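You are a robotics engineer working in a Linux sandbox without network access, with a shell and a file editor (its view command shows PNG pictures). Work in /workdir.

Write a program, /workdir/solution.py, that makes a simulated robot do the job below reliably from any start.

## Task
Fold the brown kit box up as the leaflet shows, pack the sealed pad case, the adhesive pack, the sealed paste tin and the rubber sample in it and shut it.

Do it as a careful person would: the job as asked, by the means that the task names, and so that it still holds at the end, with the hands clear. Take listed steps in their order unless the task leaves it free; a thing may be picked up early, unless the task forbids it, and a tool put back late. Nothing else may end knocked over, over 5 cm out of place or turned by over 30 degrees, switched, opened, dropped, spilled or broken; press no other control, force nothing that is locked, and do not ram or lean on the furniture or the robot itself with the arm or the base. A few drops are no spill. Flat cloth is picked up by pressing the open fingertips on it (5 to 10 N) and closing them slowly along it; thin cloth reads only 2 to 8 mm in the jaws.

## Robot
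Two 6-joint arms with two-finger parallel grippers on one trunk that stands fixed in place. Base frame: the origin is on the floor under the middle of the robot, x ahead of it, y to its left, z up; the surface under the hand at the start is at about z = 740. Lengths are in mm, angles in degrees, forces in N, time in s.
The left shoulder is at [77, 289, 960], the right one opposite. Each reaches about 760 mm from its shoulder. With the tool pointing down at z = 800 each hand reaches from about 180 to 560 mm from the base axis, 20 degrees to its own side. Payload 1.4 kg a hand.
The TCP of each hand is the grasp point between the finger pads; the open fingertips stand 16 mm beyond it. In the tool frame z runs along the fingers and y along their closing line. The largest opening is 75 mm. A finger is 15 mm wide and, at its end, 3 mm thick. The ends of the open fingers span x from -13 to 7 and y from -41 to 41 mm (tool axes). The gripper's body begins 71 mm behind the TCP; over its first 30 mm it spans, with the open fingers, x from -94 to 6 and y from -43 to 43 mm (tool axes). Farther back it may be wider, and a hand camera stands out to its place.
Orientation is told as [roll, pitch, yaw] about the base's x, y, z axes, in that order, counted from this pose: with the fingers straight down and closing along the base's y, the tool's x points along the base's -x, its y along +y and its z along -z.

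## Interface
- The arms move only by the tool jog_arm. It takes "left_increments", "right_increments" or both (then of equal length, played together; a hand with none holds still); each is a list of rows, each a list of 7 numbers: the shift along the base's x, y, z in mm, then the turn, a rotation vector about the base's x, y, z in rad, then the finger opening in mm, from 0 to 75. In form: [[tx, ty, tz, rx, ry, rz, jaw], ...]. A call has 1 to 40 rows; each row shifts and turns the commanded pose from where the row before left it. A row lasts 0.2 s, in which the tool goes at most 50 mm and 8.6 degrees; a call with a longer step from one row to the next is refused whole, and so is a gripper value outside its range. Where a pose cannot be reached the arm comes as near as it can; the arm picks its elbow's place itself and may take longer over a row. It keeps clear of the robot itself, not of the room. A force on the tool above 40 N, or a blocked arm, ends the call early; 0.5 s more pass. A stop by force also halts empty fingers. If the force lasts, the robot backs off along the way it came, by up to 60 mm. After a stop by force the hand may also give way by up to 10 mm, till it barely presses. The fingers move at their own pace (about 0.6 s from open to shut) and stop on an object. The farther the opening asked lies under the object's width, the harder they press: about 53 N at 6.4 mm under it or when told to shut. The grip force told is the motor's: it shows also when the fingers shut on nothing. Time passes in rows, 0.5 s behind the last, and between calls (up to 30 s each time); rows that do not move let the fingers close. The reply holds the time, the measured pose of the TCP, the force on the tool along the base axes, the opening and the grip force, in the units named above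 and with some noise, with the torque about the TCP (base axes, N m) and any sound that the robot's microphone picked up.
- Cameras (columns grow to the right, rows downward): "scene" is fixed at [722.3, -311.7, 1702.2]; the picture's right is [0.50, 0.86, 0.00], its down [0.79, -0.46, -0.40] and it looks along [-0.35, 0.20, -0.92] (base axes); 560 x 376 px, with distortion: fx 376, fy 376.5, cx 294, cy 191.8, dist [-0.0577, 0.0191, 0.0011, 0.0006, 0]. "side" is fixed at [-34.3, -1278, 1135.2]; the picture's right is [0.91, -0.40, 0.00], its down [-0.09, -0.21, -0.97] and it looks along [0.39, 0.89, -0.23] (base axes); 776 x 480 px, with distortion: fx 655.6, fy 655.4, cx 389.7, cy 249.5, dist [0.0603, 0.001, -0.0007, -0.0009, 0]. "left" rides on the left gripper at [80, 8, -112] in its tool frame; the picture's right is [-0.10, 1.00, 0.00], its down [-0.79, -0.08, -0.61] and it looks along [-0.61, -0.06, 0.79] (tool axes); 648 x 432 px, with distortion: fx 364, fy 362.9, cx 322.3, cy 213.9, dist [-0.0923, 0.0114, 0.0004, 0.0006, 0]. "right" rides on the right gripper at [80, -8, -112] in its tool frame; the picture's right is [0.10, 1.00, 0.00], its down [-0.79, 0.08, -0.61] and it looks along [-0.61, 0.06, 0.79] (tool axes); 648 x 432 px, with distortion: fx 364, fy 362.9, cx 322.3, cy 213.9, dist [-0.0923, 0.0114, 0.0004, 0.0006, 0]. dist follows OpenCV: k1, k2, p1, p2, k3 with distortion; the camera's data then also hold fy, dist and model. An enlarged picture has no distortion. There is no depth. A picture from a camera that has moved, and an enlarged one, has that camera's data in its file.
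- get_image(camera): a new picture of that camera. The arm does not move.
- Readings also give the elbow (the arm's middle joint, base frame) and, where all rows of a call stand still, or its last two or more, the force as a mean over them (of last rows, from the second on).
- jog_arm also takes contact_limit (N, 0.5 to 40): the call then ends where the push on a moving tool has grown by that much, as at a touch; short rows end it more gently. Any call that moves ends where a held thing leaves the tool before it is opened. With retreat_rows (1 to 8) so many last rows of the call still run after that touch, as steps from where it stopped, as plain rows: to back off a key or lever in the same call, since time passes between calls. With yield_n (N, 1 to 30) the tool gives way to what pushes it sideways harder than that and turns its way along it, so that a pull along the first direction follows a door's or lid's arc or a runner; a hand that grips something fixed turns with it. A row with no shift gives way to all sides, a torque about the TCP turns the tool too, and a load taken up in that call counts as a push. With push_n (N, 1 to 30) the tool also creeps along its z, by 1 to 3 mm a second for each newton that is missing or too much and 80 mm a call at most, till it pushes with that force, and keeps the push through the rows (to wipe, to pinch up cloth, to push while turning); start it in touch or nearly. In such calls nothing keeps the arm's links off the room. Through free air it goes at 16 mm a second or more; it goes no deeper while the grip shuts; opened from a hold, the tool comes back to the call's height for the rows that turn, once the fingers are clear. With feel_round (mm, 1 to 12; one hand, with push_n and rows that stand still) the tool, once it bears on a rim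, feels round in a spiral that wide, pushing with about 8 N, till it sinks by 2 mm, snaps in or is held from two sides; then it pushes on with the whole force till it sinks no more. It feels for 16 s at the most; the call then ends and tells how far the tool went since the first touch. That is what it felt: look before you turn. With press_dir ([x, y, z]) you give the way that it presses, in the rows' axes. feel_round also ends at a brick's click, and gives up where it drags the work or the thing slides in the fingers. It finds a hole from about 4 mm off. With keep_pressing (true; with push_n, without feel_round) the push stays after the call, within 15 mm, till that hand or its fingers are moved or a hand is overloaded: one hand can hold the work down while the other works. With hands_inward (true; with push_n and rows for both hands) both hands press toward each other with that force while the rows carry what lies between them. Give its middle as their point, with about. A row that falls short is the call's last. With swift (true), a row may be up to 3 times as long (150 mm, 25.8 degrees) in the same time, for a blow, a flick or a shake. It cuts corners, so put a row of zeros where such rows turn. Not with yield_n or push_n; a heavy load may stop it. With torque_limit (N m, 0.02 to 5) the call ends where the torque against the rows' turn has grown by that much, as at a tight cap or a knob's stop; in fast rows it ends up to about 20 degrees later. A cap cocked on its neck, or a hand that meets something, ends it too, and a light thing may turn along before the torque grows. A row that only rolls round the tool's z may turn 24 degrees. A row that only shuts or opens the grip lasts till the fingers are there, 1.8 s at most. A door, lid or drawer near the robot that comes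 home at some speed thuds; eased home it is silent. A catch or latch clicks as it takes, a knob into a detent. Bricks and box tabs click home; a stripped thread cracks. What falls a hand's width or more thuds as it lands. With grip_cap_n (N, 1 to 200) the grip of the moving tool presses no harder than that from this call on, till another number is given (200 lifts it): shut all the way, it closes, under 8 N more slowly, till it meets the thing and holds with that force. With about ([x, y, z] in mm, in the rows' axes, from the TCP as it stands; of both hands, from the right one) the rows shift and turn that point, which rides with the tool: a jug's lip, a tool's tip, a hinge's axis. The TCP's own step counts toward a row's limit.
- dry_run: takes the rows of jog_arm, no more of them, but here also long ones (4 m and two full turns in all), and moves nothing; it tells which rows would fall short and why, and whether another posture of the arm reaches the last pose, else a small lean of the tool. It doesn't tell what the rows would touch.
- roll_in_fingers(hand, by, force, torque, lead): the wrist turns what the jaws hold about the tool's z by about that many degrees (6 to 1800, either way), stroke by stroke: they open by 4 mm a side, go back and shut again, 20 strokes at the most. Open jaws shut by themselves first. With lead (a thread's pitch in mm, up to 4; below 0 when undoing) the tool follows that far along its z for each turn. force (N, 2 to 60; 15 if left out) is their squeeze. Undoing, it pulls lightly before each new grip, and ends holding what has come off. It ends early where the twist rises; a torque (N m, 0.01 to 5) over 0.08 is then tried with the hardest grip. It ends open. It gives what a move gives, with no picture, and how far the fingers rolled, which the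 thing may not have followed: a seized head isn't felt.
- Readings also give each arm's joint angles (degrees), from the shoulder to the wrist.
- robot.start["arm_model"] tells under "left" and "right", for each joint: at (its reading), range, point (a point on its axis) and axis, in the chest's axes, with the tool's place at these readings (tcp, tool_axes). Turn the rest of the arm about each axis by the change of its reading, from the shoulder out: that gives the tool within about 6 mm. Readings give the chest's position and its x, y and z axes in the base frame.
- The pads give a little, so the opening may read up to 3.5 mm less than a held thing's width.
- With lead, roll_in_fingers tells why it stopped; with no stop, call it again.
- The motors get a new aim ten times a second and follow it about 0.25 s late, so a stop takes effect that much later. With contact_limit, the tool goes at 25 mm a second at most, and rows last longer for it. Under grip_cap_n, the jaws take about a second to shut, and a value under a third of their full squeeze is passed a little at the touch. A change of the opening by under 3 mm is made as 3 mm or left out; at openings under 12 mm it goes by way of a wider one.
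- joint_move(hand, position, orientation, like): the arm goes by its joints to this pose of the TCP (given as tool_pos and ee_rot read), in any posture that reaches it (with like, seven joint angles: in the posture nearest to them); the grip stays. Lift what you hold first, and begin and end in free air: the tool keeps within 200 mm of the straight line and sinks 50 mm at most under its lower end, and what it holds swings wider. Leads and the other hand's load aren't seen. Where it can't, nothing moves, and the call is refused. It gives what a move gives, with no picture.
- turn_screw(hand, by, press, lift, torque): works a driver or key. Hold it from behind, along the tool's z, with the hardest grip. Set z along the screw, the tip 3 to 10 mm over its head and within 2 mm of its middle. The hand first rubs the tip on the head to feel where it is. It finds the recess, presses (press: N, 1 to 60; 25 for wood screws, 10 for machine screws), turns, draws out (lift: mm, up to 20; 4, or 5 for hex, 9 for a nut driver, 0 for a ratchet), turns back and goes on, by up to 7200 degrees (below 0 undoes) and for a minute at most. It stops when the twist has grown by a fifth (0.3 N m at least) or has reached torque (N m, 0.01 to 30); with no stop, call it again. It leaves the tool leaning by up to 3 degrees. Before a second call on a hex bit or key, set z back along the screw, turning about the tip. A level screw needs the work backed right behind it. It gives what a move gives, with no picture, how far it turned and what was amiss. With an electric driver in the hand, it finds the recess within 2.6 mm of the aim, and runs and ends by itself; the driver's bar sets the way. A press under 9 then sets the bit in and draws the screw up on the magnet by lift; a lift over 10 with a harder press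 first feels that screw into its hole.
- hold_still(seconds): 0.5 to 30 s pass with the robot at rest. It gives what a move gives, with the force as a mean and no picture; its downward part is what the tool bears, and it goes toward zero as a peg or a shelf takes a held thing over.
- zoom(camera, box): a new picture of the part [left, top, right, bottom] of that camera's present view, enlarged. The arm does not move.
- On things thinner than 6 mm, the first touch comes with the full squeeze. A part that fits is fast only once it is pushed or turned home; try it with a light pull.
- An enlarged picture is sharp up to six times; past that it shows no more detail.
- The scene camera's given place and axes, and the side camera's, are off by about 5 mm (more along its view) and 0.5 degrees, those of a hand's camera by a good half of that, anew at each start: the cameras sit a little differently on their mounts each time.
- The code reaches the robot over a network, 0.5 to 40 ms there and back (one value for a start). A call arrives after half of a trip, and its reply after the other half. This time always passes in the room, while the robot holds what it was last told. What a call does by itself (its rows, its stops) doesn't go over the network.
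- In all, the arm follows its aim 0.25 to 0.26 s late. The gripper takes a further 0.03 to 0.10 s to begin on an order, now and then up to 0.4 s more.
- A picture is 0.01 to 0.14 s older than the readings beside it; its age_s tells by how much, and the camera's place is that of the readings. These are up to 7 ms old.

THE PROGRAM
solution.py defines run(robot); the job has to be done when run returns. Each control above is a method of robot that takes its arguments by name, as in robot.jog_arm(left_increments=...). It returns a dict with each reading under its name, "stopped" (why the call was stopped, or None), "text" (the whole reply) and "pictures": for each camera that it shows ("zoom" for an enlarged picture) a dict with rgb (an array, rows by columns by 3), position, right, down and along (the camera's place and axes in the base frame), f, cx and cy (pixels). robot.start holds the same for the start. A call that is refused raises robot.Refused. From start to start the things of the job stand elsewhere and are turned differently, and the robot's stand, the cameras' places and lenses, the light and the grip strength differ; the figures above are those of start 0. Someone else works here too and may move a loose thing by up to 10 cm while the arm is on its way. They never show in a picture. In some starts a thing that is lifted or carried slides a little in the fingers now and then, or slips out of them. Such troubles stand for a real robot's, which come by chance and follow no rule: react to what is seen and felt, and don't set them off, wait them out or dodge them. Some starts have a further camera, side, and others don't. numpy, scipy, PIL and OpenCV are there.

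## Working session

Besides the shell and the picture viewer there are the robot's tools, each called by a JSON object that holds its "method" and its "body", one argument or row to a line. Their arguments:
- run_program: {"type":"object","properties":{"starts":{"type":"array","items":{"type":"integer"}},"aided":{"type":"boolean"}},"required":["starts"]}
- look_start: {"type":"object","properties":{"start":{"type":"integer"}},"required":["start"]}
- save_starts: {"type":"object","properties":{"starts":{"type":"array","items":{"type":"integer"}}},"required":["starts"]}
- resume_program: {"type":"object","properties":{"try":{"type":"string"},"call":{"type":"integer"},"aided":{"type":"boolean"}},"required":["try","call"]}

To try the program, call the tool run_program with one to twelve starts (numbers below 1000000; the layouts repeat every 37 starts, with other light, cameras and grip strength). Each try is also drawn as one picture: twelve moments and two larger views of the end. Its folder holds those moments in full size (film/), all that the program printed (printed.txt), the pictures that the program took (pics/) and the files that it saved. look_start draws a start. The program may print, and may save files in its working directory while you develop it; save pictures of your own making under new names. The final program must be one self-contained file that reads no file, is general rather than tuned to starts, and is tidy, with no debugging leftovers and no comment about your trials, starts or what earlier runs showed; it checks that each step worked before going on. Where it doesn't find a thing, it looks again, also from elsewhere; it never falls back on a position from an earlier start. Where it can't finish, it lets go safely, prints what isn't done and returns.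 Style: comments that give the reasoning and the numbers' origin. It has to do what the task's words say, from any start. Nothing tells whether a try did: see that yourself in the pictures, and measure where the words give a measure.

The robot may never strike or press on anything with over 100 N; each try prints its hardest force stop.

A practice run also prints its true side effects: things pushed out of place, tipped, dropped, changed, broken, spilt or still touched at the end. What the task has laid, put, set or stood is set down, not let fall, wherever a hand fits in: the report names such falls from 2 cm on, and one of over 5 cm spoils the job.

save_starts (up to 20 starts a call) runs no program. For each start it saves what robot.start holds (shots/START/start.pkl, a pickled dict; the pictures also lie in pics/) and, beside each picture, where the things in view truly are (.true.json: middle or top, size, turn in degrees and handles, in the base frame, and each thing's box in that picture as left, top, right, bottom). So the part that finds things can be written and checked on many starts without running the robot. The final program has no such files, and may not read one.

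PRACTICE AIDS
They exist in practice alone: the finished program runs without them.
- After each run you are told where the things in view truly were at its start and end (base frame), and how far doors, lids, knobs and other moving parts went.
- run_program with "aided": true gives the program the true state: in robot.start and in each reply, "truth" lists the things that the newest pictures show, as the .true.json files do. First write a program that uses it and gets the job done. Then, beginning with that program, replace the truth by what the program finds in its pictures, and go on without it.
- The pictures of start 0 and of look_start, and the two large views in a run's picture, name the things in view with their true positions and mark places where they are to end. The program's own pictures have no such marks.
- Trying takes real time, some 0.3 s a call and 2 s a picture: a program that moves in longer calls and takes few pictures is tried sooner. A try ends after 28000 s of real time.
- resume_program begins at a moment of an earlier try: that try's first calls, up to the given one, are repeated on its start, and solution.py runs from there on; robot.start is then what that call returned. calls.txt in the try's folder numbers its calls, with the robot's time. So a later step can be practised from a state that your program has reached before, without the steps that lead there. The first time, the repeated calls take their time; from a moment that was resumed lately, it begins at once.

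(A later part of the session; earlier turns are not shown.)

```bash
cd /workdir; cat src/4_see.py src/6_job.py
```

```text
# ---------------------------------------------------------------- seeing the box

# A hand camera's place (from the tip) and axes in the tool frame, from the task's figures.
MOUNT = {'left': (np.array([80, 8, -128.]), turn(np.degrees([-.4964, -.5474, 1.6015]))),
         'right': (np.array([80, -8, -128.]), turn(np.degrees([-.5333, -.4837, 1.4155])))}
CARD_TAN = .42    # card is this much redder than the grey bench, as log(R/B), under any colour cast


class Picture:
    """A picture without its distortion. `links` are the arm's angles if the camera rides on one."""

    def __init__(self, camera, data):
        self.camera, self.links = camera, None
        self.position = np.array(data['position'], float)
        self.axes = Rotation.from_matrix(np.stack([data['right'], data['down'], data['along']], 1)).as_matrix()
        self.f, self.centre = .94 * data['f'], np.array([data['cx'], data['cy']])
        lens, ideal = (np.array([[fx, 0, data['cx']], [0, fy, data['cy']], [0, 0, 1.]])
                       for fx, fy in ((data['f'], data.get('fy', data['f'])), (self.f, self.f)))
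        height, width = data['rgb'].shape[:2]
        x, y = cv2.initUndistortRectifyMap(lens, np.array(data.get('dist', [0.] * 5), float), None, ideal,
                                           (width, height), cv2.CV_32FC1)
        rgb = cv2.remap(data['rgb'].astype(np.float32), x, y, cv2.INTER_LINEAR, borderMode=cv2.BORDER_REPLICATE)
        self.logs = np.log(cv2.GaussianBlur(rgb, (0, 0), .8) + 12)
        self.tan, self.light = self.logs[..., 0] - self.logs[..., 2], self.logs.mean(-1)
        self.free = ((x > 1) & (y > 1) & (x < width - 2) & (y < height - 2)).astype(np.float32)

    def pixels(self, points, eye, axes):
        seen = (points - eye) @ axes
        return (self.f * seen[..., :2] / np.maximum(seen[..., 2:], 1) + self.centre).clip(-9e3, 9e3).astype(np.float32)

    def hide(self, balls, radii, eye, axes):
        """Blanks out what these balls cover."""
        depth = (balls - eye) @ axes[:, 2]
        for pixel, radius, z, reach in zip(self.pixels(balls, eye, axes), radii, depth, norm(balls - eye)):
            if z > radius + 12 and reach < 1.7 * z:
                cv2.circle(self.free, tuple(int(c) for c in pixel), int(self.f * radius * reach / z ** 2), 0, -1)


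def sample(image, pixels):
    return cv2.remap(image, pixels[..., 0], pixels[..., 1], cv2.INTER_LINEAR)


def make_marks():
    """Points every 6 mm along the panels' outlines: their panel, place and outward normal when flat."""
    marks = []
    for index, panel in enumerate(PANELS.values()):
        for a, b in zip(panel.outline, np.roll(panel.outline, -1, 0)):
            count = int(norm(b - a) / 6)
            normal = np.array([b[1] - a[1], a[0] - b[0]]) / norm(b - a)
            marks += [(index, *(a + (b - a) * (i + .5) / count), 0, *normal, 0) for i in range(count)]
    marks = np.array(marks)
    return marks[:, 0].astype(int), marks[:, 1:4], marks[:, 4:]


def carries(hinge, name):
    return name is not None and (name == hinge or carries(hinge, PANELS[name].parent))


MARK_PANEL, MARK_PLACE, MARK_NORMAL = make_marks()
CARRIES = np.array([[carries(hinge, name) for hinge in HINGES] for name in PANELS])
Edges = namedtuple('Edges', 'panel point across wide outline slope')


def visible_edges(box, eye):
    """The card's edges as seen from `eye`. `across` leads off the panel in the picture. An `outline` edge
    has the bench behind it, a `wide` one more than a slit of it; the others have more card behind them.
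    `slope` is the shift along `across` for a shift or turn of the camera and a turn of each crease."""
    R, t = (np.array(part) for part in zip(*box.frames().values()))
    k, flat_eye = MARK_PANEL, np.einsum('pi,pij->pj', eye - t, R)
    upper = (flat_eye[k, 2] > CARD / 2) != (dot(flat_eye[k] - MARK_PLACE, MARK_NORMAL) > 0)
    flat = MARK_PLACE + CARD * upper[:, None] * UP
    across = cross(cross(UP, MARK_NORMAL), flat - flat_eye[k])
    across *= (np.sign(dot(across, 4 * MARK_NORMAL + (upper[:, None] - .5) * CARD * UP)) / norm(across))[:, None]
    ray, across = np.einsum('nij,nj->ni', R[k], flat - flat_eye[k]), np.einsum('nij,nj->ni', R[k], across)

    # How far behind the edge the line of sight meets each other panel: at the edge and 2.5 and 7 mm beside it.
    rays = ray + np.array([0, 2.5, 7])[:, None, None] * across
    behind = np.full((len(R), 3, len(k)), np.inf)
    for j, (normal, offset) in enumerate(BOUNDS.values()):
        way = rays @ R[j]
        reach = (CARD / 2 - flat_eye[j, 2]) / (way[..., 2] + 1e-9)
        met = ((flat_eye[j, :2] + reach[..., None] * way[..., :2]) @ normal.T < offset).all(-1) & (reach > 0) & (k != j)
        behind[j] = np.where(met, (reach - 1) * norm(ray), np.inf)
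    at, near, far = behind.min(0)
    angled = np.abs(dot(R[k, :, 2], R[behind[:, 1].argmin(0), :, 2])) < cos(30)
    keep = (at > -4) & (near > -6) & ((near > 12) | angled)

    k, ray, across = k[keep], ray[keep], across[keep]
    parents = [list(PANELS).index(PANELS[name].parent) for name in HINGES]
    pivots = np.array([R[j] @ PANELS[name].pivot + t[j] for j, name in zip(parents, HINGES)])
    axes = np.array([R[j] @ PANELS[name].axis for j, name in zip(parents, HINGES)])
    folding = (cross(eye + ray, across) @ axes.T - across @ cross(axes, pivots).T) * CARRIES[k]
    slope = np.c_[-across, np.radians(-cross(ray, across)), np.radians(folding)]
    return Edges(k, eye + ray, across, np.isinf(np.minimum(near, far))[keep], np.isinf(near)[keep], slope)


def edge_noise(pixel_mm, wide, outline):
    """Where card lies behind card, either side of the 3 mm cut face may be taken for the edge."""
    return .5 * pixel_mm + np.where(wide, .4, np.where(outline, .9, 1.5))


Fit = namedtuple('Fit', 'score change information share found sought')


def fit_edges(picture, eye, axes, angles, spread, change):
    """Moves the camera (relative to the box) and the creases until the model's edges lie on the picture's.
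    `spread` is the covariance of that change. The search across each edge narrows step by step."""
    prior, steps, search = np.linalg.inv(spread), np.linspace(-1, 1, 33), spread
    for shrink in .6 * .3 ** np.arange(6):
        here, turned = eye + change[:3], turn(change[3:6]) @ axes
        edges = visible_edges(Box([0, 0, 0], dict(zip(HINGES, angles + change[6:]))), here)
        pixel_mm = (edges.point - here) @ turned[:, 2] / picture.f
        doubt = np.sqrt(dot(edges.slope @ search, edges.slope))
        reach = np.minimum(2 * doubt + 2 + 1.5 * pixel_mm, 45)
        use = (sample(picture.free, picture.pixels(edges.point[None], here, turned))[0] > .99) & (pixel_mm > .05)
        use &= edges.wide | (reach < np.where(edges.outline, 4, 14))
        if use.sum() < 15:
            return Fit(-np.inf, change, 0 * prior, 0., *np.zeros((2, len(PANELS))))
        panel, point, across, wide, outline, slope = (part[use] for part in edges)
        pixel_mm, doubt, reach = pixel_mm[use], doubt[use], reach[use]
        offsets, half = reach[:, None] * steps, np.maximum(1.5 * pixel_mm, reach / 16)[:, None]
        on, off = (picture.pixels(point[:, None] + (offsets + s * half)[..., None] * across[:, None], here, turned)
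                   for s in (-1, 1))
        # Card against the bench shows in the colour, card against card only in the brightness.
        strength = np.where(outline[:, None], (sample(picture.tan, on) - sample(picture.tan, off)) / .3,
                            np.abs(sample(picture.light, on) - sample(picture.light, off)) / .14)
        strength *= np.minimum(sample(picture.free, on), sample(picture.free, off)) > .99
        best = (np.sqrt(strength.clip(0)) * (1 - .25 * steps ** 2)).argmax(1)
        rows = np.arange(len(best))
        offset, clear = offsets[rows, best], strength[rows, best] > .3
        noise = edge_noise(pixel_mm, wide, outline)
        move = np.zeros(len(change))
        for scale in (.7, .4, .25, .15):
            miss = (offset - slope @ move) / np.maximum(1.5 * noise, scale * doubt)
            weight = clear / (1 + miss ** 2) ** 2 / (noise ** 2 + (.1 * doubt) ** 2) / 6    # neighbours err alike
            information = slope.T @ (slope * weight[:, None])
            move = np.linalg.solve(information + prior, slope.T @ (weight * offset) - prior @ change)
        change = change + move
        search = np.linalg.inv(information + prior) + .3 * shrink * spread
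    found = clear & (np.abs(offset - slope @ move) < 1.8 * noise)
    score = ((found - .5) * np.where(wide, 1, .5)).sum() - change @ prior @ change / 2
    counts = (np.bincount(panel, which, len(PANELS)) for which in (found, np.ones(len(panel))))
    return Fit(score, change, information, found[wide].sum() / max(wide.sum(), 20), *counts)


class Belief:
    """One Kalman filter for both arms' calibration, the scene camera's, the box's place and its creases."""

    PART = {'left': np.arange(18), 'right': np.arange(18, 36), 'scene': np.arange(36, 42),
            'pose': np.arange(42, 45), 'angles': np.arange(45, 45 + len(HINGES))}
    NOISE = np.r_[np.full(3, .7), np.full(3, .12), np.full(len(HINGES), .2)]    # what no calibration explains

    def __init__(self):
        spread = np.r_[CAL_SPREAD, CAL_SPREAD, 6, 6, 6, .5, .5, .5, np.zeros(3 + len(HINGES))]
        self.x, self.P = np.zeros(len(spread)), np.diag(spread ** 2)
        self.x[self.PART['pose']] = 420, -160, 0    # only the middle of the first search
        self.random = np.random.default_rng(0)

    def box(self):
        return Box(self.x[self.PART['pose']], dict(zip(HINGES, self.x[self.PART['angles']])))

    def doubt(self, name):
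        i = self.PART['angles'][HINGES.index(name)]
        return np.sqrt(self.P[i, i])

    def loosen(self, part, spread):
        self.P[self.PART[part], self.PART[part]] += np.square(spread)

    def moved(self, mm, pose=None):
        """The box was handled, and may lie that far from where it was or from `pose`."""
        self.loosen('pose', [mm, mm, mm / 3])
        if pose is not None:
            self.x[self.PART['pose']] = pose

    def folded(self, name, angle, spread):
        i = self.PART['angles'][HINGES.index(name)]
        self.P[i], self.P[:, i] = 0, 0
        self.x[i], self.P[i, i] = angle, spread ** 2

    def camera(self, picture, x=None):
        cal = (self.x if x is None else x)[self.PART[picture.camera]]
        if picture.links is None:
            return picture.position + cal[:3], turn(cal[3:]) @ picture.axes
        p, R = true_pose(picture.camera, picture.links, cal)
        place, axes = MOUNT[picture.camera]
        return p + R @ (place + cal[6:9]), R @ turn(cal[9:12]) @ axes

    def update(self, picture, tries=6):
        """Fits the box in a picture from several first guesses. Returns the fit if it is good enough to use."""
        def relative(x):
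            (eye, axes), box = self.camera(picture, x), Box(x[self.PART['pose']])
            return box.local(eye) + TABLE * UP, box.axes.T @ axes

        eye, axes = relative(self.x)

        def change_for(x):
            p, R = relative(x)
            return np.r_[p - eye, turn_of(R @ axes.T), (x - self.x)[self.PART['angles']]]

        def linear(x):
            H, at = np.zeros((len(self.NOISE), len(x))), change_for(x)
            H[6:, self.PART['angles']] = np.eye(len(HINGES))
            for i in np.r_[self.PART[picture.camera], self.PART['pose']]:
                H[:, i] = (change_for(x + .01 * np.eye(len(x))[i]) - at) / .01
            spread = H @ self.P @ H.T + np.diag(self.NOISE ** 2)
            return at, H, spread, self.P @ H.T @ np.linalg.inv(spread)

        if picture.links is not None:
            self.loosen(picture.camera, .025 * CAL_SPREAD)    # the errors change with the posture
        at, H, spread, gain = linear(self.x)
        draws = self.random.multivariate_normal(at, spread, 4 * tries) * 1.2
        fits = []
        for draw in np.r_[[at], np.stack([draws, -draws], 1).reshape(-1, len(at))]:
            fits.append(fit_edges(picture, eye, axes, self.x[self.PART['angles']], spread, draw))
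            fit = max(fits, key=lambda one: one.score)
            if len(fits) >= tries and fit.share > .75:
                break
        if fit.share < .6:
            return None
        x = self.x + gain @ fit.change
        at, H, spread, gain = linear(x)
        self.x = self.x + gain @ (fit.change - at + H @ (x - self.x))
        self.P = self.P - gain @ (spread - np.linalg.inv(np.linalg.inv(spread) + fit.information)) @ gain.T
        self.P = (self.P + self.P.T) / 2
        return fit

    def doubt_after(self, hand, key):
        """How unsure (mm and degrees) the box's place and creases would still be after a look from there."""
        eye, axes = key.p + key.R @ MOUNT[hand][0], key.R @ MOUNT[hand][1]
        edges = visible_edges(self.box(), eye)
        x, y, z = ((edges.point - eye) @ axes).T
        x, y = np.abs(x) / np.maximum(z, 1), y / np.maximum(z, 1)
        # The open fingers fill the lower part of the picture, but for a strip between them.
        free = (x < .85) & (y > -.55) & ((y < -.17 + .7 * np.maximum(x - .35, 0)) | ((x < .17) & (y < .2)))
        if (free & edges.wide).sum() < 35:
            return np.inf
        weight = free * np.where(edges.wide, 1, .3) / edge_noise(z / 340, edges.wide, edges.outline) ** 2 / 6
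        place, _, yaw = np.diag(self.P)[self.PART['pose']]
        prior = np.r_[place + 4, place + 4, 4, .1, .1, yaw + .1, np.diag(self.P)[self.PART['angles']] + .04]
        after = np.diag(np.linalg.inv(np.diag(1 / prior) + edges.slope.T @ (edges.slope * weight[:, None])))
        return np.sqrt(after[:2].sum() / 2 + after[6:].sum())

    def search(self, pictures, reach, swing):
        """Tries the box everywhere within `reach` mm and `swing` degrees: card is wanted just inside its
        outline and none just outside."""
        box, views = self.box(), []
        for picture in pictures:
            eye, axes = self.camera(picture)
            edges = visible_edges(box, eye)
            point, across = edges.point[edges.wide][::4], edges.across[edges.wide][::4]
            points = box.local(np.concatenate([point - 14 * across, point - 35 * across, point + 14 * across]))
            bright = (picture.light > np.log(80)) & (picture.free > 0)
            grey = np.percentile(picture.tan[bright], 25) if bright.any() else 0.
            card = np.abs(picture.tan - grey - CARD_TAN) < .2
            evidence = cv2.GaussianBlur((2. * card - 1).astype(np.float32) * picture.free, (0, 0), picture.f / 90)
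            views.append((picture, eye, axes, evidence, points, np.repeat([.5, .5, -1], len(point))))
        pose = box.pose
        for mm, degrees, count in ((reach, swing, 29), (24, 6, 9)):
            line = np.linspace(-mm, mm, count)
            places = np.array([(pose[0] + x, pose[1] + y, TABLE) for x in line for y in line])
            yaws = pose[2] + np.linspace(-degrees, degrees, count)
            scores = np.array([sum(sample(evidence, picture.pixels(places[:, None] + points @ turn(yaw * UP).T, eye, axes))
                                   @ signs for picture, eye, axes, evidence, points, signs in views) for yaw in yaws])
            i, j = np.unravel_index(scores.argmax(), scores.shape)
            pose = np.array([*places[j, :2], yaws[i]])
        self.moved(14, pose)


# ---------------------------------------------------------------- finding the blank

PARK = {hand: Key(np.array([270, 350. * SIDE[hand], 930]), tool(0), 75) for hand in HANDS}


def view_key(room, hand, point, spin=0, tilt=0, side=0):
    """A pose over `point`, turned against the arm's plane as asked. If there is no room for that, the
    hand comes toward its shoulder and looks out from there."""
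    toward = (shoulder(hand) - point) * [1, 1, 0]
    azimuth = atan(-toward[1], -toward[0])
    for share in np.arange(0, 1, .05):
        key = Key(point + toward * share / 2, tool(0, 40 * share, azimuth) @ DOWN @ tool(azimuth + spin, tilt, azimuth + side), 75)
        if room.margin(hand, [key]) > 10:
            return key
    return None


def inspect(rig, hand, *names, sure=2.):
    """Looks from where most is learnt, until these creases are known to `sure` degrees."""
    room, belief, arm = rig.room, rig.belief, rig.arms[hand]
    rig.believe()
    for _ in range(4):
        middle = np.mean([room.box.crease(name)[0] for name in names] or [room.box.origin], 0) * [1, 1, 0] + TABLE * UP
        views = []
        for dx, dy, z, spin, tilt, side in belief.random.uniform([-120, -120, 75, -100, 0, 0], [80, 120, 190, 100, 40, 360], (90, 6)):
            p = middle + [dx, dy, z]
            key = Key(p, tool(atan(*(p - shoulder(hand))[1::-1]) + spin, tilt, side), 75)
            q, slack = link_angles(hand, key.p, key.R, arm.cal)
            if slack > 15 and (q > Q_LOW + 8).all() and (q < Q_HIGH - 8).all():
                views.append((belief.doubt_after(hand, key) + np.abs(q - arm.goal).max() / 120, key))
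        for _, key in sorted(views, key=lambda view: view[0]):
            if room.margin(hand, [key], need=15) > 15 and rig.route(hand, key)[0] > 0:
                rig.travel(hand, key, 1)
                if rig.look(hand) and all(rig.belief.doubt(name) < sure for name in names):
                    return
                break
        belief = rig.belief
    raise Trouble(f'cannot make out the box ({", ".join(names)})')


def survey(rig):
    """Finds the blank, and calibrates each arm on it: six views that turn every wrist joint both ways."""
    pictures = [rig.picture(camera, rig.robot.start['pictures'][camera]) for camera in ('scene', 'right')]
    rig.belief.search(pictures, 230, 56)
    for picture in pictures:
        rig.belief.update(picture)
    rig.believe()
    for hand in ('right', 'left'):
        rig.room.home = rig.room.box
        rig.travel(OTHER[hand], PARK[OTHER[hand]])
        seen = 0
        for spin, tilt, side, v, z in ((0, 0, 0, 0, 150), (70, 20, 60, 20, 130), (30, 30, 0, -20, 120),
                                       (-30, 25, -70, 0, 130), (-75, 15, -40, 20, 110), (0, 20, 80, 30, 100)):
            key = view_key(rig.room, hand, rig.room.box.point(-50, v + 20 * SIDE[hand], z), spin, tilt, side)
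            if key is not None:
                rig.travel(hand, key, 2)
                seen += rig.look(hand) is not None
        if seen < 4:
            raise Trouble(f'the {hand} camera did not find the blank')
    rig.room.home = rig.room.box
    rig.travel('left', PARK['left'])


# ---------------------------------------------------------------- folding with one hand

DEPTH = {'near': 52.8, 'far': 52.8, 'near wing': 44.8, 'far wing': 44.8, 'flap': 45., 'inner': 50.4}
SPAN = {'near': (-60, 60), 'far': (-60, 60), 'flap': (-55, 55), 'inner': (-15, 15),
        'near wing': (-30, 30), 'far wing': (-30, 30)}
SQUEEZE, PRESS = 12, 20.    # the pinning fingertip starts to slide when the squeeze is 0.7 of its push


def spring_back(angle):
    """Where a crease comes to rest after a fold to this angle (measured on the side walls)."""
    return .56 * max(angle - 11, 0)


Pinch = namedtuple('Pinch', 'hover grip fold leave angle')


def pinch_keys(box, name, goal, along, flip, lean, roll_max):
    """One fingertip pins the card inside the crease, the other takes the panel by its edge, and the
    hand rolls about the first. The edge sticks to the pad until the panel stands 50 degrees off the
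    closing line; from there on, closing the fingers folds it further."""
    origin, axis, out, up = box.crease(name)
    depth, start = DEPTH[name], max(box.angles[name], 0)
    inset = min(52, 70 - depth * cos(start) - CARD / 2 * sin(start))
    anchor = origin + along * axis - inset * out + CARD / 2 * up
    corner = -7 if lean > 2 else 6 if lean < -2 else 0

    def key(roll, gap, press, height=0., jaw=None, angle=start, share=0.):
        closing = cos(roll) * out + sin(roll) * up
        y, z = flip * closing, sin(roll) * out - cos(roll) * up
        R = turn(lean * y) @ np.stack([cross(y, z), y, z], 1)
        lever = corner * R[:, 0] - gap / 2 * closing
        return Key(anchor - lever + height * up, R, gap if jaw is None else jaw,
                   wrench_at(-press * up, lever + share * gap * closing), {name: angle})

    def gap_at(roll, angle):
        if angle - roll <= 90:
            return inset * cos(roll) + depth * cos(angle - roll) + CARD / 2 * (sin(angle - roll) - sin(roll))
        return (inset * sin(angle) + CARD / 2 * (1 - cos(angle))) / sin(angle - roll)    # tip on the panel's face

    def jaw_at(roll, angle):
        """While the edge sticks the capped squeeze follows it; once it can slide, the fingers have to be led."""
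        return 0 if angle - roll < 35 else gap_at(roll, angle) - 2

    # A flat panel is caught only if the outer fingertip rests on the bench, 3 mm under the inner one.
    roll0, share = (-2.4, .1) if start < 8 else (-1., 0.)
    hover = [key(roll0, 75, 0, depth * sin(start) + 22), key(roll0, 75, 0, 4)]
    grip = [key(roll0, 75, 1, -2, share=5 * share), key(roll0, 75, PRESS, share=share),
            key(roll0, gap_at(roll0, start), PRESS, jaw=jaw_at(roll0, start), share=share)]
    rolls = np.linspace(roll0, roll_max, int(roll_max / 6) + 2)
    off = np.degrees(np.arcsin(np.minimum(sin(start - roll0) + inset / depth * (sin(rolls) - sin(roll0)), 1)))
    steps = []
    if off[-1] > 50:
        first = np.argmax(off > 50)
        off[first:] = np.linspace(min(off[first], 90), 90, len(off) - first) if first < len(off) - 1 else off[-1]
        # Past the upright the panel must stay clear of the inner finger.
        last = roll_max + 90 + np.degrees(np.arcsin(min((inset * cos(roll_max) - 8) / depth, 1)))
        steps = [(roll_max, angle) for angle in np.linspace(roll_max + off[-1], last, 7)[1:]]
    fold = []
    for roll, angle in [*zip(rolls[1:], (rolls + off)[1:]), *steps]:
        angle = min(angle, goal)
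        fold.append(key(roll, gap_at(roll, angle), PRESS, jaw=jaw_at(roll, angle), angle=angle))
        if angle >= goal:
            break
    rest = max(start, spring_back(angle))
    wide = min(75, gap_at(roll, min(rest, roll + 90)) + 10)
    leave = [key(roll, wide, 8, angle=rest), key(0, 75, 3, angle=rest), key(0, 75, 0, 3, angle=rest),
             key(0, 75, 0, depth * sin(rest) + 22, angle=rest)]
    return Pinch(hover, grip, fold, leave, angle)


def plan_pinch(room, name, goal, rolls):
    touch = (name, PANELS[name].parent, 'floor', 'front', name + ' front ear', name + ' back ear')

    def option(*grip):
        along, _, lean, roll = grip
        return ((rolls[0] - roll) / 2 + abs(lean) / 8 + abs(along) / 50,
                lambda: ('right', sum(pinch_keys(room.box, name, goal, *grip)[:4], []), touch, grip))

    chosen, _ = room.best([option(*grip) for grip in product((0, *SPAN[name]), (1, -1), (0, 15, -15, 28, -28, 38), rolls)])
    return chosen and chosen[-1]


def pinch(rig, name, goal, grip, hold=0):
    """One pinch, from its hover pose. The capped squeeze follows a shrinking gap only slowly: 1.2 degrees a row."""
    keys = pinch_keys(rig.room.box, name, goal, *grip)
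    rig.move('right', keys.hover, rest=1)
    rig.settle('right')
    rig.move('right', keys.grip[:2], 4)
    rig.move('right', keys.grip[2:], 4, rest=6, grip_cap_n=SQUEEZE)
    rig.move('right', keys.fold, 2.4, grip_cap_n=SQUEEZE)
    if hold and keys.angle >= goal:
        rig.wait(hold)
    rig.move('right', keys.leave, rest=1, grip_cap_n=200)
    rig.belief.moved(4)
    before, hoped = rig.room.box.angles[name], spring_back(keys.angle)
    rig.belief.folded(name, max(before, (before + 2 * hoped) / 3), 4 + abs(hoped - before) / 2)
    inspect(rig, 'right', name)
```

```bash
cd /workdir; cat dev/h1.py dev/h2.py dev/dbg2.py dev/x13.py b2.sh dev/dry.py dev/off.py
```

```text
class Hold:
    def __init__(s,box,name,along,flip,lean=0):
        o,ax,s.out,s.up=box.crease(name); s.o=o+along*ax; s.ax=ax; s.flip,s.lean,s.name,s.D,s.start=flip,lean,name,DEPTH[name],max(box.angles[name],0)
    def lap(s,r,p,th):
        return s.D*sin(th-r)-1.5*cos(th-r)+p*sin(r)-1.5*cos(r) if p<0 else (s.D-p)*sin(th-r)-3*cos(th-r)
    def angle(s,r,p,h):
        th=r+np.linspace(-5,90,381); return np.interp(h,s.lap(r,p,th),th)
    def anchor(s,p,th): return np.array([p,1.5]) if p<0 else np.array([p*cos(th)-1.5*sin(th),p*sin(th)+1.5*cos(th)])
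    def gap(s,r,p,th): return (np.array([s.D*cos(th)+1.5*sin(th),s.D*sin(th)-1.5*cos(th)])-s.anchor(p,th))@[cos(r),sin(r)]
    def key(s,r,p,th,gap,press,jaw=None,height=0,share=0,tau=0):
        c=cos(r)*s.out+sin(r)*s.up; y,z=s.flip*c,sin(r)*s.out-cos(r)*s.up; R=turn(s.lean*y)@np.stack([cross(y,z),y,z],1)
        a=s.anchor(p,th); A=s.o+a[0]*s.out+a[1]*s.up; mid=A+gap/2*c
        w=wrench_at(-press*s.up,(A if p<0 else s.o)+share*gap*c-mid); w[3:]+=tau*s.ax
        return Key(mid+height*s.up,R,gap if jaw is None else jaw,w,{s.name:th})
def approach(b,name,g,press,p,cap=12,share=.3,r0=-3.):
    H=Hold(b.room.box,name,*g[:3]); wide=min(75,H.gap(r0,p,H.start)+12)
    b.travel('right',H.key(r0,p,0,wide,0,height=25+H.D*sin(H.start)),1); b.look('right')
    H=Hold(b.room.box,name,*g[:3]); th=H.start
    b.move('right',[H.key(r0,p,th,wide,0,height=4)],rest=1); b.settle('right')
    b.move('right',[H.key(r0,p,th,wide,1,height=-2,share=.5),H.key(r0,p,th,wide,press*.6,share=share),H.key(r0,p,th,wide,press,share=.12)],4)
    b.move('right',[H.key(r0,p,th,H.gap(r0,p,th),press,0,share=.12)],4,rest=5,grip_cap_n=cap)
    A=b.arms['right']; p-=A.gap+.8-H.gap(r0,p,th); print(name,g,'p%.1f'%p,state(b,'right',name))
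    return H,p,H.lap(r0,p,th)
def choose(b,name,rolls=(40,34,28,22)):
    touch=(name,PANELS[name].parent,name+' front ear',name+' back ear','floor','front')
    def make(g):
        H=Hold(b.room.box,name,*g[:3]); s=H.start
        return 'right',[H.key(-3,0,s,65,0,height=25),H.key(-3,0,s,65,0),H.key(-3,0,s,65,19),H.key(-3,0,s,53,19),H.key(g[3],0,s+g[3]+3,53,19)],touch,g
    o,m=b.room.best([((rolls[0]-r)/2+abs(a)/50,lambda g=(a,f,0,r):make(g)) for a in (0,*SPAN[name]) for f in (1,-1) for r in rolls])
    if not o: print('no plan',name)
    return o and o[-1]
def done(b,name,guess,p0):
    b.belief.moved(5); b.belief.folded(name,guess,8); inspect(b,'right',name); print('   set',ang(b),b.room.box.pose-p0,'t%.0f'%b.robot.t)
def St(b,H): return state(b,'right',H.name).replace('gap','')
def land(b,name,g,p,press,r0=-3.,wide=None):
    H=Hold(b.room.box,name,*g[:3]); wide=wide or min(75,H.gap(r0,p,H.start)+9)
    b.travel('right',H.key(r0,p,0,wide,0,height=25+H.D*sin(H.start)),1); b.look('right')
    H=Hold(b.room.box,name,*g[:3]); th=H.start
    b.move('right',[H.key(r0,p,th,wide,0,height=4)],rest=1); b.settle('right')
    b.move('right',[H.key(r0,p,th,wide,1,height=-2,share=.5*(th<20)),H.key(r0,p,th,wide,press*.6,share=.3*(th<20)),H.key(r0,p,th,wide,press,share=.12*(th<20))],4)
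    return H,wide
def lift(b,name,g,press=19,r0=-3.):
    H,wide=land(b,name,g,-7.,press); A=b.arms['right']; S=[]; p0=b.room.box.pose; th=H.start; p=0.
    end=H.gap(r0,p,th)-1.4; h=H.lap(r0,p,th); n=int((wide-end)/3.1)
    A.jaw=end; b.move('right',[H.key(r0,p-2,th,end+1.4,press,end,share=.12)],3,rest=3,grip_cap_n=20); S.append(St(b,H))
    try:
        for r in np.linspace(r0,g[3],6)[1:]:
            th=H.angle(r,p,h); b.move('right',[H.key(r,p,th,end+1.4,press,end,tau=2*(th-H.start))],4); S.append(St(b,H))
            if A.grip<2: break
        b.wait(2); r=r/2-3; th=H.angle(r,p,h); b.move('right',[H.key(r,p,th,end+1.4,press*.7,end)],6); S.append(St(b,H))
    except Stopped as e: S.append(str(e)[35:70])
    print('lift',name,g,'|'.join(S))
    b.move('right',[H.key(r,-3,th,66,3),H.key(r,-3,th,66,0,height=10),H.key(0,-3,th,66,0,height=45)],rest=1,grip_cap_n=200)
    done(b,name,hinges(b)[name],p0)
def climb(b,name,g,press=10,r=-2.):
    H,wide=land(b,name,g,-7.,press); A=b.arms['right']; S=[]; p0=b.room.box.pose; h=H.lap(r,-7,H.start)-1
    try:
        A.jaw=0; b.move('right',[H.key(r,-1,H.start,24,press,0)],12,rest=2,grip_cap_n=200); S.append(St(b,H))
        top=(A.pose()[0]-H.o)@H.up; k=H.key(r,top,90+r,3,4,0,tau=130); b.move('right',[k],8); S.append(St(b,H))
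    except Stopped as e: S.append(str(e)[35:70]+St(b,H))
    print('climb',name,g,'h%.1f'%h,'|'.join(S)); tipzoom(b,'right',H.out,50,True); S=[]
    if hinges(b)[name]>60:
        for r in np.linspace(0,g[3],4):
            b.move('right',[H.key(r,top,90+r,3,3,0,tau=1.5*(90+r))],8); S.append(St(b,H))
        b.wait(4); print('  roll','|'.join(S))
        b.move('right',[H.key(0,top,90,3,1,0),H.key(0,top,90,3,0,0)],10)
    k=A.key(); b.move('right',[Key(k.p+15*H.out,k.R,75)],6); b.move('right',[Key(k.p+15*H.out+40*UP,k.R,75)],rest=1)
    done(b,name,hinges(b)[name],p0)
def flatten(b,name,g,goal,press=17):
    H=Hold(b.room.box,name,*g[:3]); I=min(52,70-H.D*cos(H.start)); H,wide=land(b,name,g,-I,press,0.,75); A=b.arms['right']; S=[]; p0=b.room.box.pose
    def gap(r,th): return H.gap(r,-I,th) if th-r<=90 else (I*sin(th)+1.5*(1-cos(th)))/sin(th-r)
    steps=[(0,H.start+8),(g[3]/2,80),(g[3],100),*[(g[3],t) for t in np.linspace(100,goal,6)[1:]]]
    for r,th in steps:
        b.move('right',[H.key(r,-I,th,gap(r,th),press,gap(r,th)-.5)],6); S.append('%.0f:'%th+St(b,H))
    b.wait(10); print('flatten',name,g,'I%.0f'%I,'|'.join(S),St(b,H))
    b.move('right',[H.key(r,-I,th,gap(r,th),press*.8) for r,th in steps[:1:-2]]+[H.key(g[3]/2,-I,90,70,6),H.key(0,-I,90,75,0),H.key(0,-I,90,75,0,height=75)],9,rest=1)
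    done(b,name,hinges(b)[name],p0)

_done=done
def done(b,*a): _done(b,*a); ck(b,'n%d'%b.robot.n)

import pickle,base64,time,zlib
np.set_printoptions(precision=1,suppress=True,linewidth=200)
TN={'right side':'near','left side':'far','right front ear':'near front ear','right back ear':'near back ear','left front ear':'far front ear','left back ear':'far back ear',
 'front wall':'front','wall top':'top','inner wall':'inner','back wall':'back','lid':'lid','lid flap':'flap','right lid wing':'near wing','left lid wing':'far wing'}
DBG=dict(trace=None,looks=False)
class Counted:
    def __init__(s,r,n0): s._r=r; s.n=n0; s.start=r.start; s.Refused=r.Refused; s.T={}; s.note(r.start)
    def note(s,rep):
        s.now={t['name']:t for t in rep.get('truth',[])}; s.T.update(s.now); s.t=rep.get('time_s',getattr(s,'t',0))
        for k,v in rep.items():
            if 'sound' in k or 'hear' in k or 'micro' in k: print('   SOUND',k,v,s.t)
    def __getattr__(s,k):
        f=getattr(s._r,k)
        def g(**kw):
            s.n+=1; rep=f(**kw); s.note(rep); return rep
        return g
def hinges(b,now=False): return {TN[n[14:]]:t['now'] for n,t in (b.robot.now if now else b.robot.T).items() if 'now' in t and n[14:] in TN}
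def short(n): return ''.join(w[0] for w in n.split()) if ' ' in n else n
def ang(b,*names):
    d=hinges(b); return ' '.join('%s=%.0f'%(short(n),d[n]) for n in (names or [n for n in HINGES if abs(d.get(n,0))>1.5]) if n in d)
def errs(b):
    d=hinges(b,True); a=b.room.box.angles
    return ' '.join('%s:%.0f/%.0f~%.0f'%(short(n),a[n],d[n],b.belief.doubt(n)) for n in d if abs(a[n]-d[n])>2.5)
def ck(b,name):
    pickle.dump(dict(n=b.robot.n,a={h:b.arms[h].__dict__ for h in HANDS},T=b.robot.T,x=b.belief.x,P=b.belief.P,home=b.room.home.pose,extra=getattr(b,'extra',{}),things={k:t.__dict__ for k,t in b.room.things.items()}),open('ck_%s.pkl'%name,'wb')); print('CK',name,b.robot.n)
def restore(b,st):
    b.arms={}; b.clicks=0; b.extra=st['extra']
    for h in HANDS: b.arms[h]=Arm.__new__(Arm); b.arms[h].__dict__.update(st['a'][h])
    b.room=Room(b.arms); b.belief=Belief(); b.belief.x,b.belief.P=st['x'],st['P']; b.room.home=Box(st['home']); b.believe()
    for k,d in st.get('things',{}).items(): b.room.things[k]=Thing.__new__(Thing); b.room.things[k].__dict__.update(d)
def rig(robot):
    st=pickle.loads(zlib.decompress(base64.b64decode(CK))) if CK else None
    r=Counted(robot,st['n'] if st else 0)
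    if st is None:
        b=Rig(r); survey(b); ck(b,'cal'); return b
    b=Rig.__new__(Rig); b.robot=r; b.reply=robot.start; r.T={**st['T'],**r.T}; restore(b,st)
    return b
_send,_update,_look=Rig.send,Belief.update,Rig.look
def _s(b,h,*a,**k):
    try: _send(b,h,*a,**k)
    finally:
        if DBG['trace']: print('  ',DBG['trace'](b))
LOG=[]
def _u(bel,pic,*a,**k):
    x,P=bel.x.copy(),bel.P.copy(); f=_update(bel,pic,*a,**k); LOG.append((pic.camera,pic.links,np.packbits(pic.free>0),x,P.astype(np.float32),bel.x.copy(),DBG.get('n'))); return f
_picture=Rig.picture
def _p(b,*a,**k): p=_picture(b,*a,**k); DBG['n']=(p.position,hinges(b,True)); return p
def _l(b,cam,*a,**k):
    f=_look(b,cam,*a,**k); e=errs(b)
    if DBG['looks'] or f is None or e: print('   look',b.robot.n,cam,'%.2f'%f.share if f else 'FAILED',e)
    if len(LOG)%4==0: dump()
    return f
def dump(): open('looks.pkl','wb').write(zlib.compress(pickle.dumps(LOG)))
Rig.send,Belief.update,Rig.look,Rig.picture=_s,_u,_l,_p
CAMS={}
def zoom_at(b,cam,P,half):
    if cam not in CAMS: CAMS[cam]=b.robot.get_image(camera=cam)['pictures'][cam]
    pic=CAMS[cam]; C=(P-pic['position'])@np.stack([pic['right'],pic['down'],pic['along']],1); u,v=pic['f']*C[:2]/C[2]+[pic['cx'],pic['cy']]; w=half*pic['f']/C[2]; a=pic['rgb'].shape[0]/pic['rgb'].shape[1]
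    return b.robot.zoom(camera=cam,box=[float(u-w),float(v-w*a),float(u+w),float(v+w*a)])['pictures']['zoom']
def state(b,h,name):
    A=b.arms[h]; p,R=A.pose(); o,ax,out,up=b.room.box.crease(name); e=R[:,1]*np.sign(R[:,1]@out); i=p-e*A.gap/2-o
    return 'r%.0f i%.0f,%.0f gap%.1f g%.0f F%.0f a%.0f'%(atan(e@up,e@out),-i@out,i@up+1.5,A.gap,A.grip,-A.force()[2],hinges(b).get(name,np.nan))
def tipzoom(b,h,out,half=22,both=False):
    A=b.arms[h]; R=A.pose()[1]; s=0 if both else np.sign(R[:,1]@out); place,axes=MOUNT[h]; pic=b.robot.start.get('pictures',{}).get(h) or dict(f=364,cx=322,cy=214)
    C=(np.array([0,s*A.gap/2,-4.])-place)@axes; u,v=pic['f']*C[:2]/C[2]+[pic['cx'],pic['cy']]; w=half*pic['f']/C[2]
    b.robot.zoom(camera=h,box=[float(u-w),float(v-w*2/3),float(u+w),float(v+w*2/3)])
class Hold:
    def __init__(s,box,name,along,flip,lean=0):
        o,ax,s.out,s.up=box.crease(name); s.o=o+along*ax; s.ax=ax; s.flip,s.lean,s.name,s.D,s.start=flip,lean,name,DEPTH[name],max(box.angles[name],0)
    def lap(s,r,p,th):
        return s.D*sin(th-r)-1.5*cos(th-r)+p*sin(r)-1.5*cos(r) if p<0 else (s.D-p)*sin(th-r)-3*cos(th-r)
    def angle(s,r,p,h):
        th=r+np.linspace(-5,90,381); return np.interp(h,s.lap(r,p,th),th)
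    def anchor(s,p,th): return np.array([p,1.5]) if p<0 else np.array([p*cos(th)-1.5*sin(th),p*sin(th)+1.5*cos(th)])
    def gap(s,r,p,th): return (np.array([s.D*cos(th)+1.5*sin(th),s.D*sin(th)-1.5*cos(th)])-s.anchor(p,th))@[cos(r),sin(r)]
    def key(s,r,p,th,gap,press,jaw=None,height=0,share=0,tau=0):
        c=cos(r)*s.out+sin(r)*s.up; y,z=s.flip*c,sin(r)*s.out-cos(r)*s.up; R=turn(s.lean*y)@np.stack([cross(y,z),y,z],1)
        a=s.anchor(p,th); A=s.o+a[0]*s.out+a[1]*s.up; mid=A+gap/2*c
        w=wrench_at(-press*s.up,(A if p<0 else s.o)+share*gap*c-mid); w[3:]+=tau*s.ax
        return Key(mid+height*s.up,R,gap if jaw is None else jaw,w,{s.name:th})
def approach(b,name,g,press,p,cap=12,share=.3,r0=-3.):
    H=Hold(b.room.box,name,*g[:3]); wide=min(75,H.gap(r0,p,H.start)+12)
    b.travel('right',H.key(r0,p,0,wide,0,height=25+H.D*sin(H.start)),1); b.look('right')
    H=Hold(b.room.box,name,*g[:3]); th=H.start
    b.move('right',[H.key(r0,p,th,wide,0,height=4)],rest=1); b.settle('right')
    b.move('right',[H.key(r0,p,th,wide,1,height=-2,share=.5),H.key(r0,p,th,wide,press*.6,share=share),H.key(r0,p,th,wide,press,share=.12)],4)
    b.move('right',[H.key(r0,p,th,H.gap(r0,p,th),press,0,share=.12)],4,rest=5,grip_cap_n=cap)
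    A=b.arms['right']; p-=A.gap+.8-H.gap(r0,p,th); print(name,g,'p%.1f'%p,state(b,'right',name))
    return H,p,H.lap(r0,p,th)
def choose(b,name,rolls=(40,34,28,22)):
    touch=(name,PANELS[name].parent,name+' front ear',name+' back ear','floor','front')
    def make(g):
        H=Hold(b.room.box,name,*g[:3]); s=H.start
        return 'right',[H.key(-3,0,s,65,0,height=25),H.key(-3,0,s,65,0),H.key(-3,0,s,65,19),H.key(-3,0,s,53,19),H.key(g[3],0,s+g[3]+3,53,19)],touch,g
    o,m=b.room.best([((rolls[0]-r)/2+abs(a)/50,lambda g=(a,f,0,r):make(g)) for a in (0,*SPAN[name]) for f in (1,-1) for r in rolls])
    if not o: print('no plan',name)
    return o and o[-1]
def done(b,name,guess,p0):
    b.belief.moved(5); b.belief.folded(name,guess,8); inspect(b,'right',name); print('   set',ang(b),b.room.box.pose-p0,'t%.0f'%b.robot.t)
def St(b,H): return state(b,'right',H.name).replace('gap','')
def land(b,name,g,p,press,r0=-3.,wide=None):
    H=Hold(b.room.box,name,*g[:3]); wide=wide or min(75,H.gap(r0,p,H.start)+9)
    b.travel('right',H.key(r0,p,0,wide,0,height=25+H.D*sin(H.start)),1); b.look('right')
    H=Hold(b.room.box,name,*g[:3]); th=H.start
    b.move('right',[H.key(r0,p,th,wide,0,height=4)],rest=1); b.settle('right')
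    b.move('right',[H.key(r0,p,th,wide,1,height=-2,share=.5*(th<20)),H.key(r0,p,th,wide,press*.6,share=.3*(th<20)),H.key(r0,p,th,wide,press,share=.12*(th<20))],4)
    return H,wide
def lift(b,name,g,press=19,r0=-3.):
    H,wide=land(b,name,g,-7.,press); A=b.arms['right']; S=[]; p0=b.room.box.pose; th=H.start; p=0.
    end=H.gap(r0,p,th)-1.4; h=H.lap(r0,p,th); n=int((wide-end)/3.1)
    A.jaw=end; b.move('right',[H.key(r0,p-2,th,end+1.4,press,end,share=.12)],3,rest=3,grip_cap_n=20); S.append(St(b,H))
    try:
        for r in np.linspace(r0,g[3],6)[1:]:
            th=H.angle(r,p,h); b.move('right',[H.key(r,p,th,end+1.4,press,end,tau=2*(th-H.start))],4); S.append(St(b,H))
            if A.grip<2: break
        b.wait(2); r=r/2-3; th=H.angle(r,p,h); b.move('right',[H.key(r,p,th,end+1.4,press*.7,end)],6); S.append(St(b,H))
    except Stopped as e: S.append(str(e)[35:70])
    print('lift',name,g,'|'.join(S))
    b.move('right',[H.key(r,-3,th,66,3),H.key(r,-3,th,66,0,height=10),H.key(0,-3,th,66,0,height=45)],rest=1,grip_cap_n=200)
    done(b,name,hinges(b)[name],p0)
def climb(b,name,g,press=10,r=-2.):
    H,wide=land(b,name,g,-7.,press); A=b.arms['right']; S=[]; p0=b.room.box.pose; h=H.lap(r,-7,H.start)-1
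    try:
        A.jaw=0; b.move('right',[H.key(r,-1,H.start,24,press,0)],12,rest=2,grip_cap_n=200); S.append(St(b,H))
        top=(A.pose()[0]-H.o)@H.up; k=H.key(r,top,90+r,3,4,0,tau=130); b.move('right',[k],8); S.append(St(b,H))
    except Stopped as e: S.append(str(e)[35:70]+St(b,H))
    print('climb',name,g,'h%.1f'%h,'|'.join(S)); tipzoom(b,'right',H.out,50,True); S=[]
    if hinges(b)[name]>60:
        for r in np.linspace(0,g[3],4):
            b.move('right',[H.key(r,top,90+r,3,3,0,tau=1.5*(90+r))],8); S.append(St(b,H))
        b.wait(4); print('  roll','|'.join(S))
        b.move('right',[H.key(0,top,90,3,1,0),H.key(0,top,90,3,0,0)],10)
    k=A.key(); b.move('right',[Key(k.p+15*H.out,k.R,75)],6); b.move('right',[Key(k.p+15*H.out+40*UP,k.R,75)],rest=1)
    done(b,name,hinges(b)[name],p0)
def flatten(b,name,g,goal,press=17):
    H=Hold(b.room.box,name,*g[:3]); I=min(52,70-H.D*cos(H.start)); H,wide=land(b,name,g,-I,press,0.,75); A=b.arms['right']; S=[]; p0=b.room.box.pose
    def gap(r,th): return H.gap(r,-I,th) if th-r<=90 else (I*sin(th)+1.5*(1-cos(th)))/sin(th-r)
    steps=[(0,H.start+8),(g[3]/2,80),(g[3],100),*[(g[3],t) for t in np.linspace(100,goal,6)[1:]]]
    for r,th in steps:
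        b.move('right',[H.key(r,-I,th,gap(r,th),press,gap(r,th)-.5)],6); S.append('%.0f:'%th+St(b,H))
    b.wait(10); print('flatten',name,g,'I%.0f'%I,'|'.join(S),St(b,H))
    b.move('right',[H.key(r,-I,th,gap(r,th),press*.8) for r,th in steps[:1:-2]]+[H.key(g[3]/2,-I,90,70,6),H.key(0,-I,90,75,0),H.key(0,-I,90,75,0,height=75)],9,rest=1)
    done(b,name,hinges(b)[name],p0)

_done=done
def done(b,*a): _done(b,*a); ck(b,'n%d'%b.robot.n)
def run(robot):
    b=rig(robot)
    for name in ('near wing','far','far wing'):
        climb(b,name,choose(b,name))
        if hinges(b)[name]>45: flatten(b,name,choose(b,name),170 if 'wing' in name else 142)
# b2.sh exp [run ckname]
cd /workdir; cat src/[0-9]*.py dev/dbg2.py dev/$1.py > solution.py
if [ -n "$2" ]; then python3 -c "
import zlib,base64,glob;print('CK=%r'%base64.b64encode(zlib.compress(open(sorted(glob.glob('runs/$2*'))[0]+'/ck_$3.pkl','rb').read())).decode())" >> solution.py; else echo "CK=None" >> solution.py; fi
python3 -c "import ast;ast.parse(open('solution.py').read())"
# runs solution.py against a purely kinematic stand-in, to catch errors before a real try:  dry.py [layout]
import runpy,numpy as np,sys
G=runpy.run_path('/workdir/solution.py')['run'].__globals__
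exec(open('/workdir/dev/tl.py').read())
class Fake:
    Refused=Exception
    def __init__(s): s.start={}; s.b=None; s.t=0
    def rep(s):
        d={'stopped':None,'time_s':s.t}
        for h,a in s.b.arms.items():
            p,R=G['fk'](h,a.goal)[:2]; d[h+'_tool_pos']=p-R@G['TIP']; d[h+'_ee_rot']=G['Rotation'].from_matrix(R@G['DOWN'].T).as_euler('xyz',degrees=True); d[h+'_finger_gap']=a.jaw; d[h+'_grip_force']=0
            d[h+'_contact_force']=[0,0,0]
        return d
    def jog_arm(s,**k): s.t+=.5+.2*max(len(v) for n,v in k.items() if 'incr' in n); return s.rep()
    def hold_still(s,seconds): s.t+=seconds; return s.rep()
    def get_image(s,**k): return {}
def look(b,cam):
    b.belief.P*=1e-6; b.believe(); return G['Fit'](0,0,0,1.,np.full(15,20),np.full(15,20))
rt=G['Rig'].travel
def travel(s,h,key,*a,**k):
    try: rt(s,h,key,*a,**k)
    except Exception: print({k:round(v) for k,v in s.room.why.items() if v<10}); raise
rig0=G['rig']
def rig(r):
    if G['CK']: b=rig0(r)
    else:
        s,th=load(LAYOUT); c,y=boxpose(th); r.start=s; b=G['Rig'](G['Counted'](r,0)); b.belief.moved(0,[*c,G['wrap'](np.degrees(y))]); b.believe(); b.room.home=b.room.box; f.b=b
        for h in G['HANDS']: b.travel(h,G['PARK'][h])
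    f.b=b; return b
G.update(rig=rig,hinges=lambda b,now=False:dict(b.room.box.angles),ck=lambda b,n:None,zoom_at=lambda *a:None,dump=lambda:None); G['Rig'].look=look; G['Rig'].travel=travel
for LAYOUT in map(int,sys.argv[1:] or [16]):
    f=Fake(); G['run'](f)
import sys,pickle,glob,json,time
for f in sorted(glob.glob('/workdir/src/[0-9]*.py')): exec(compile(open(f).read(),f,'exec'))
np.set_printoptions(precision=1,suppress=True,linewidth=200)
exec(open('/workdir/dev/tl.py').read())
class FR:
    def __init__(s,st): s.start=st
def setpose(a,key):
    q=link_angles(a.hand,key.p,key.R,a.cal)[0]; a.q=a.goal=q; a.aim=q+give(a.hand,q,key.wrench); a.jaw=key.jaw; a.p,a.R=fk(a.hand,q)[:2]; a.sent=(a.p,a.R)
def fake(i):
    s,th=load(i); c,y=boxpose(th); b=Rig(FR(s)); b.room.box=b.room.home=Box([*c,wrap(np.degrees(y))])
    for h in HANDS: setpose(b.arms[h],PARK[h])
    return b
def overlay(bel,pic,fit=None):
    eye,axes=bel.camera(pic); e=visible_edges(bel.box(),eye); q=pic.pixels(e.point,eye,axes)
    im=((np.exp(pic.logs)-12)*(.6+.4*pic.free[...,None])).clip(0,255).astype(np.uint8)[...,::-1].copy()
    for (x,y),w,o in zip(q,e.wide,e.outline): cv2.circle(im,(int(x*8),int(y*8)),9,(0,0,255) if w else (255,0,255) if o else (255,80,0),-1,cv2.LINE_AA,3)
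    return im
def sheet(ims,cols,w=480):
    ims=[cv2.resize(a,(w,w*2//3),interpolation=cv2.INTER_AREA) for a in ims]
    while len(ims)%cols: ims.append(ims[0]*0)
    cv2.imwrite('/tmp/m.png',np.vstack([np.hstack(ims[i:i+cols]) for i in range(0,len(ims),cols)]))
import zlib,os
def looks(run):
    d=sorted(glob.glob(f'/workdir/runs/{run}*'))[0]; L=pickle.loads(zlib.decompress(open(d+'/looks.pkl','rb').read())); J=[]
    for f in sorted(glob.glob(d+'/pics/*.json'),key=lambda f:int(os.path.basename(f).split('_')[0])):
        if 'true' in f or 'zoom' in f: continue
        j=json.load(open(f)); J.append((f,j))
    out=[]; k=0
    for cam,links,free,x,P,x1,(pos,truth) in L:
        m=[i for i in range(len(J)) if J[i][0].endswith(cam+'.json') and norm(np.array(J[i][1]['position'])-pos)<.08]
        if not m or cam=='scene': out.append(None); continue
        i=next((i for i in m if i>k),m[-1]); k=i; f,j=J[i]
        def make(f=f,j=j,cam=cam,links=links,free=free,x=x,P=P):
            j=dict(j,rgb=cv2.imread(f[:-4]+'png')[...,::-1]); p=Picture(cam,j); p.links=links; p.free=np.unpackbits(free)[:p.free.size].reshape(p.free.shape).astype(np.float32)
            b=Belief(); b.x,b.P=x.copy(),P.astype(float); return p,b
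        out.append((os.path.basename(f)[:-5],make,truth,x1))
    return [o for o in out if o]
```

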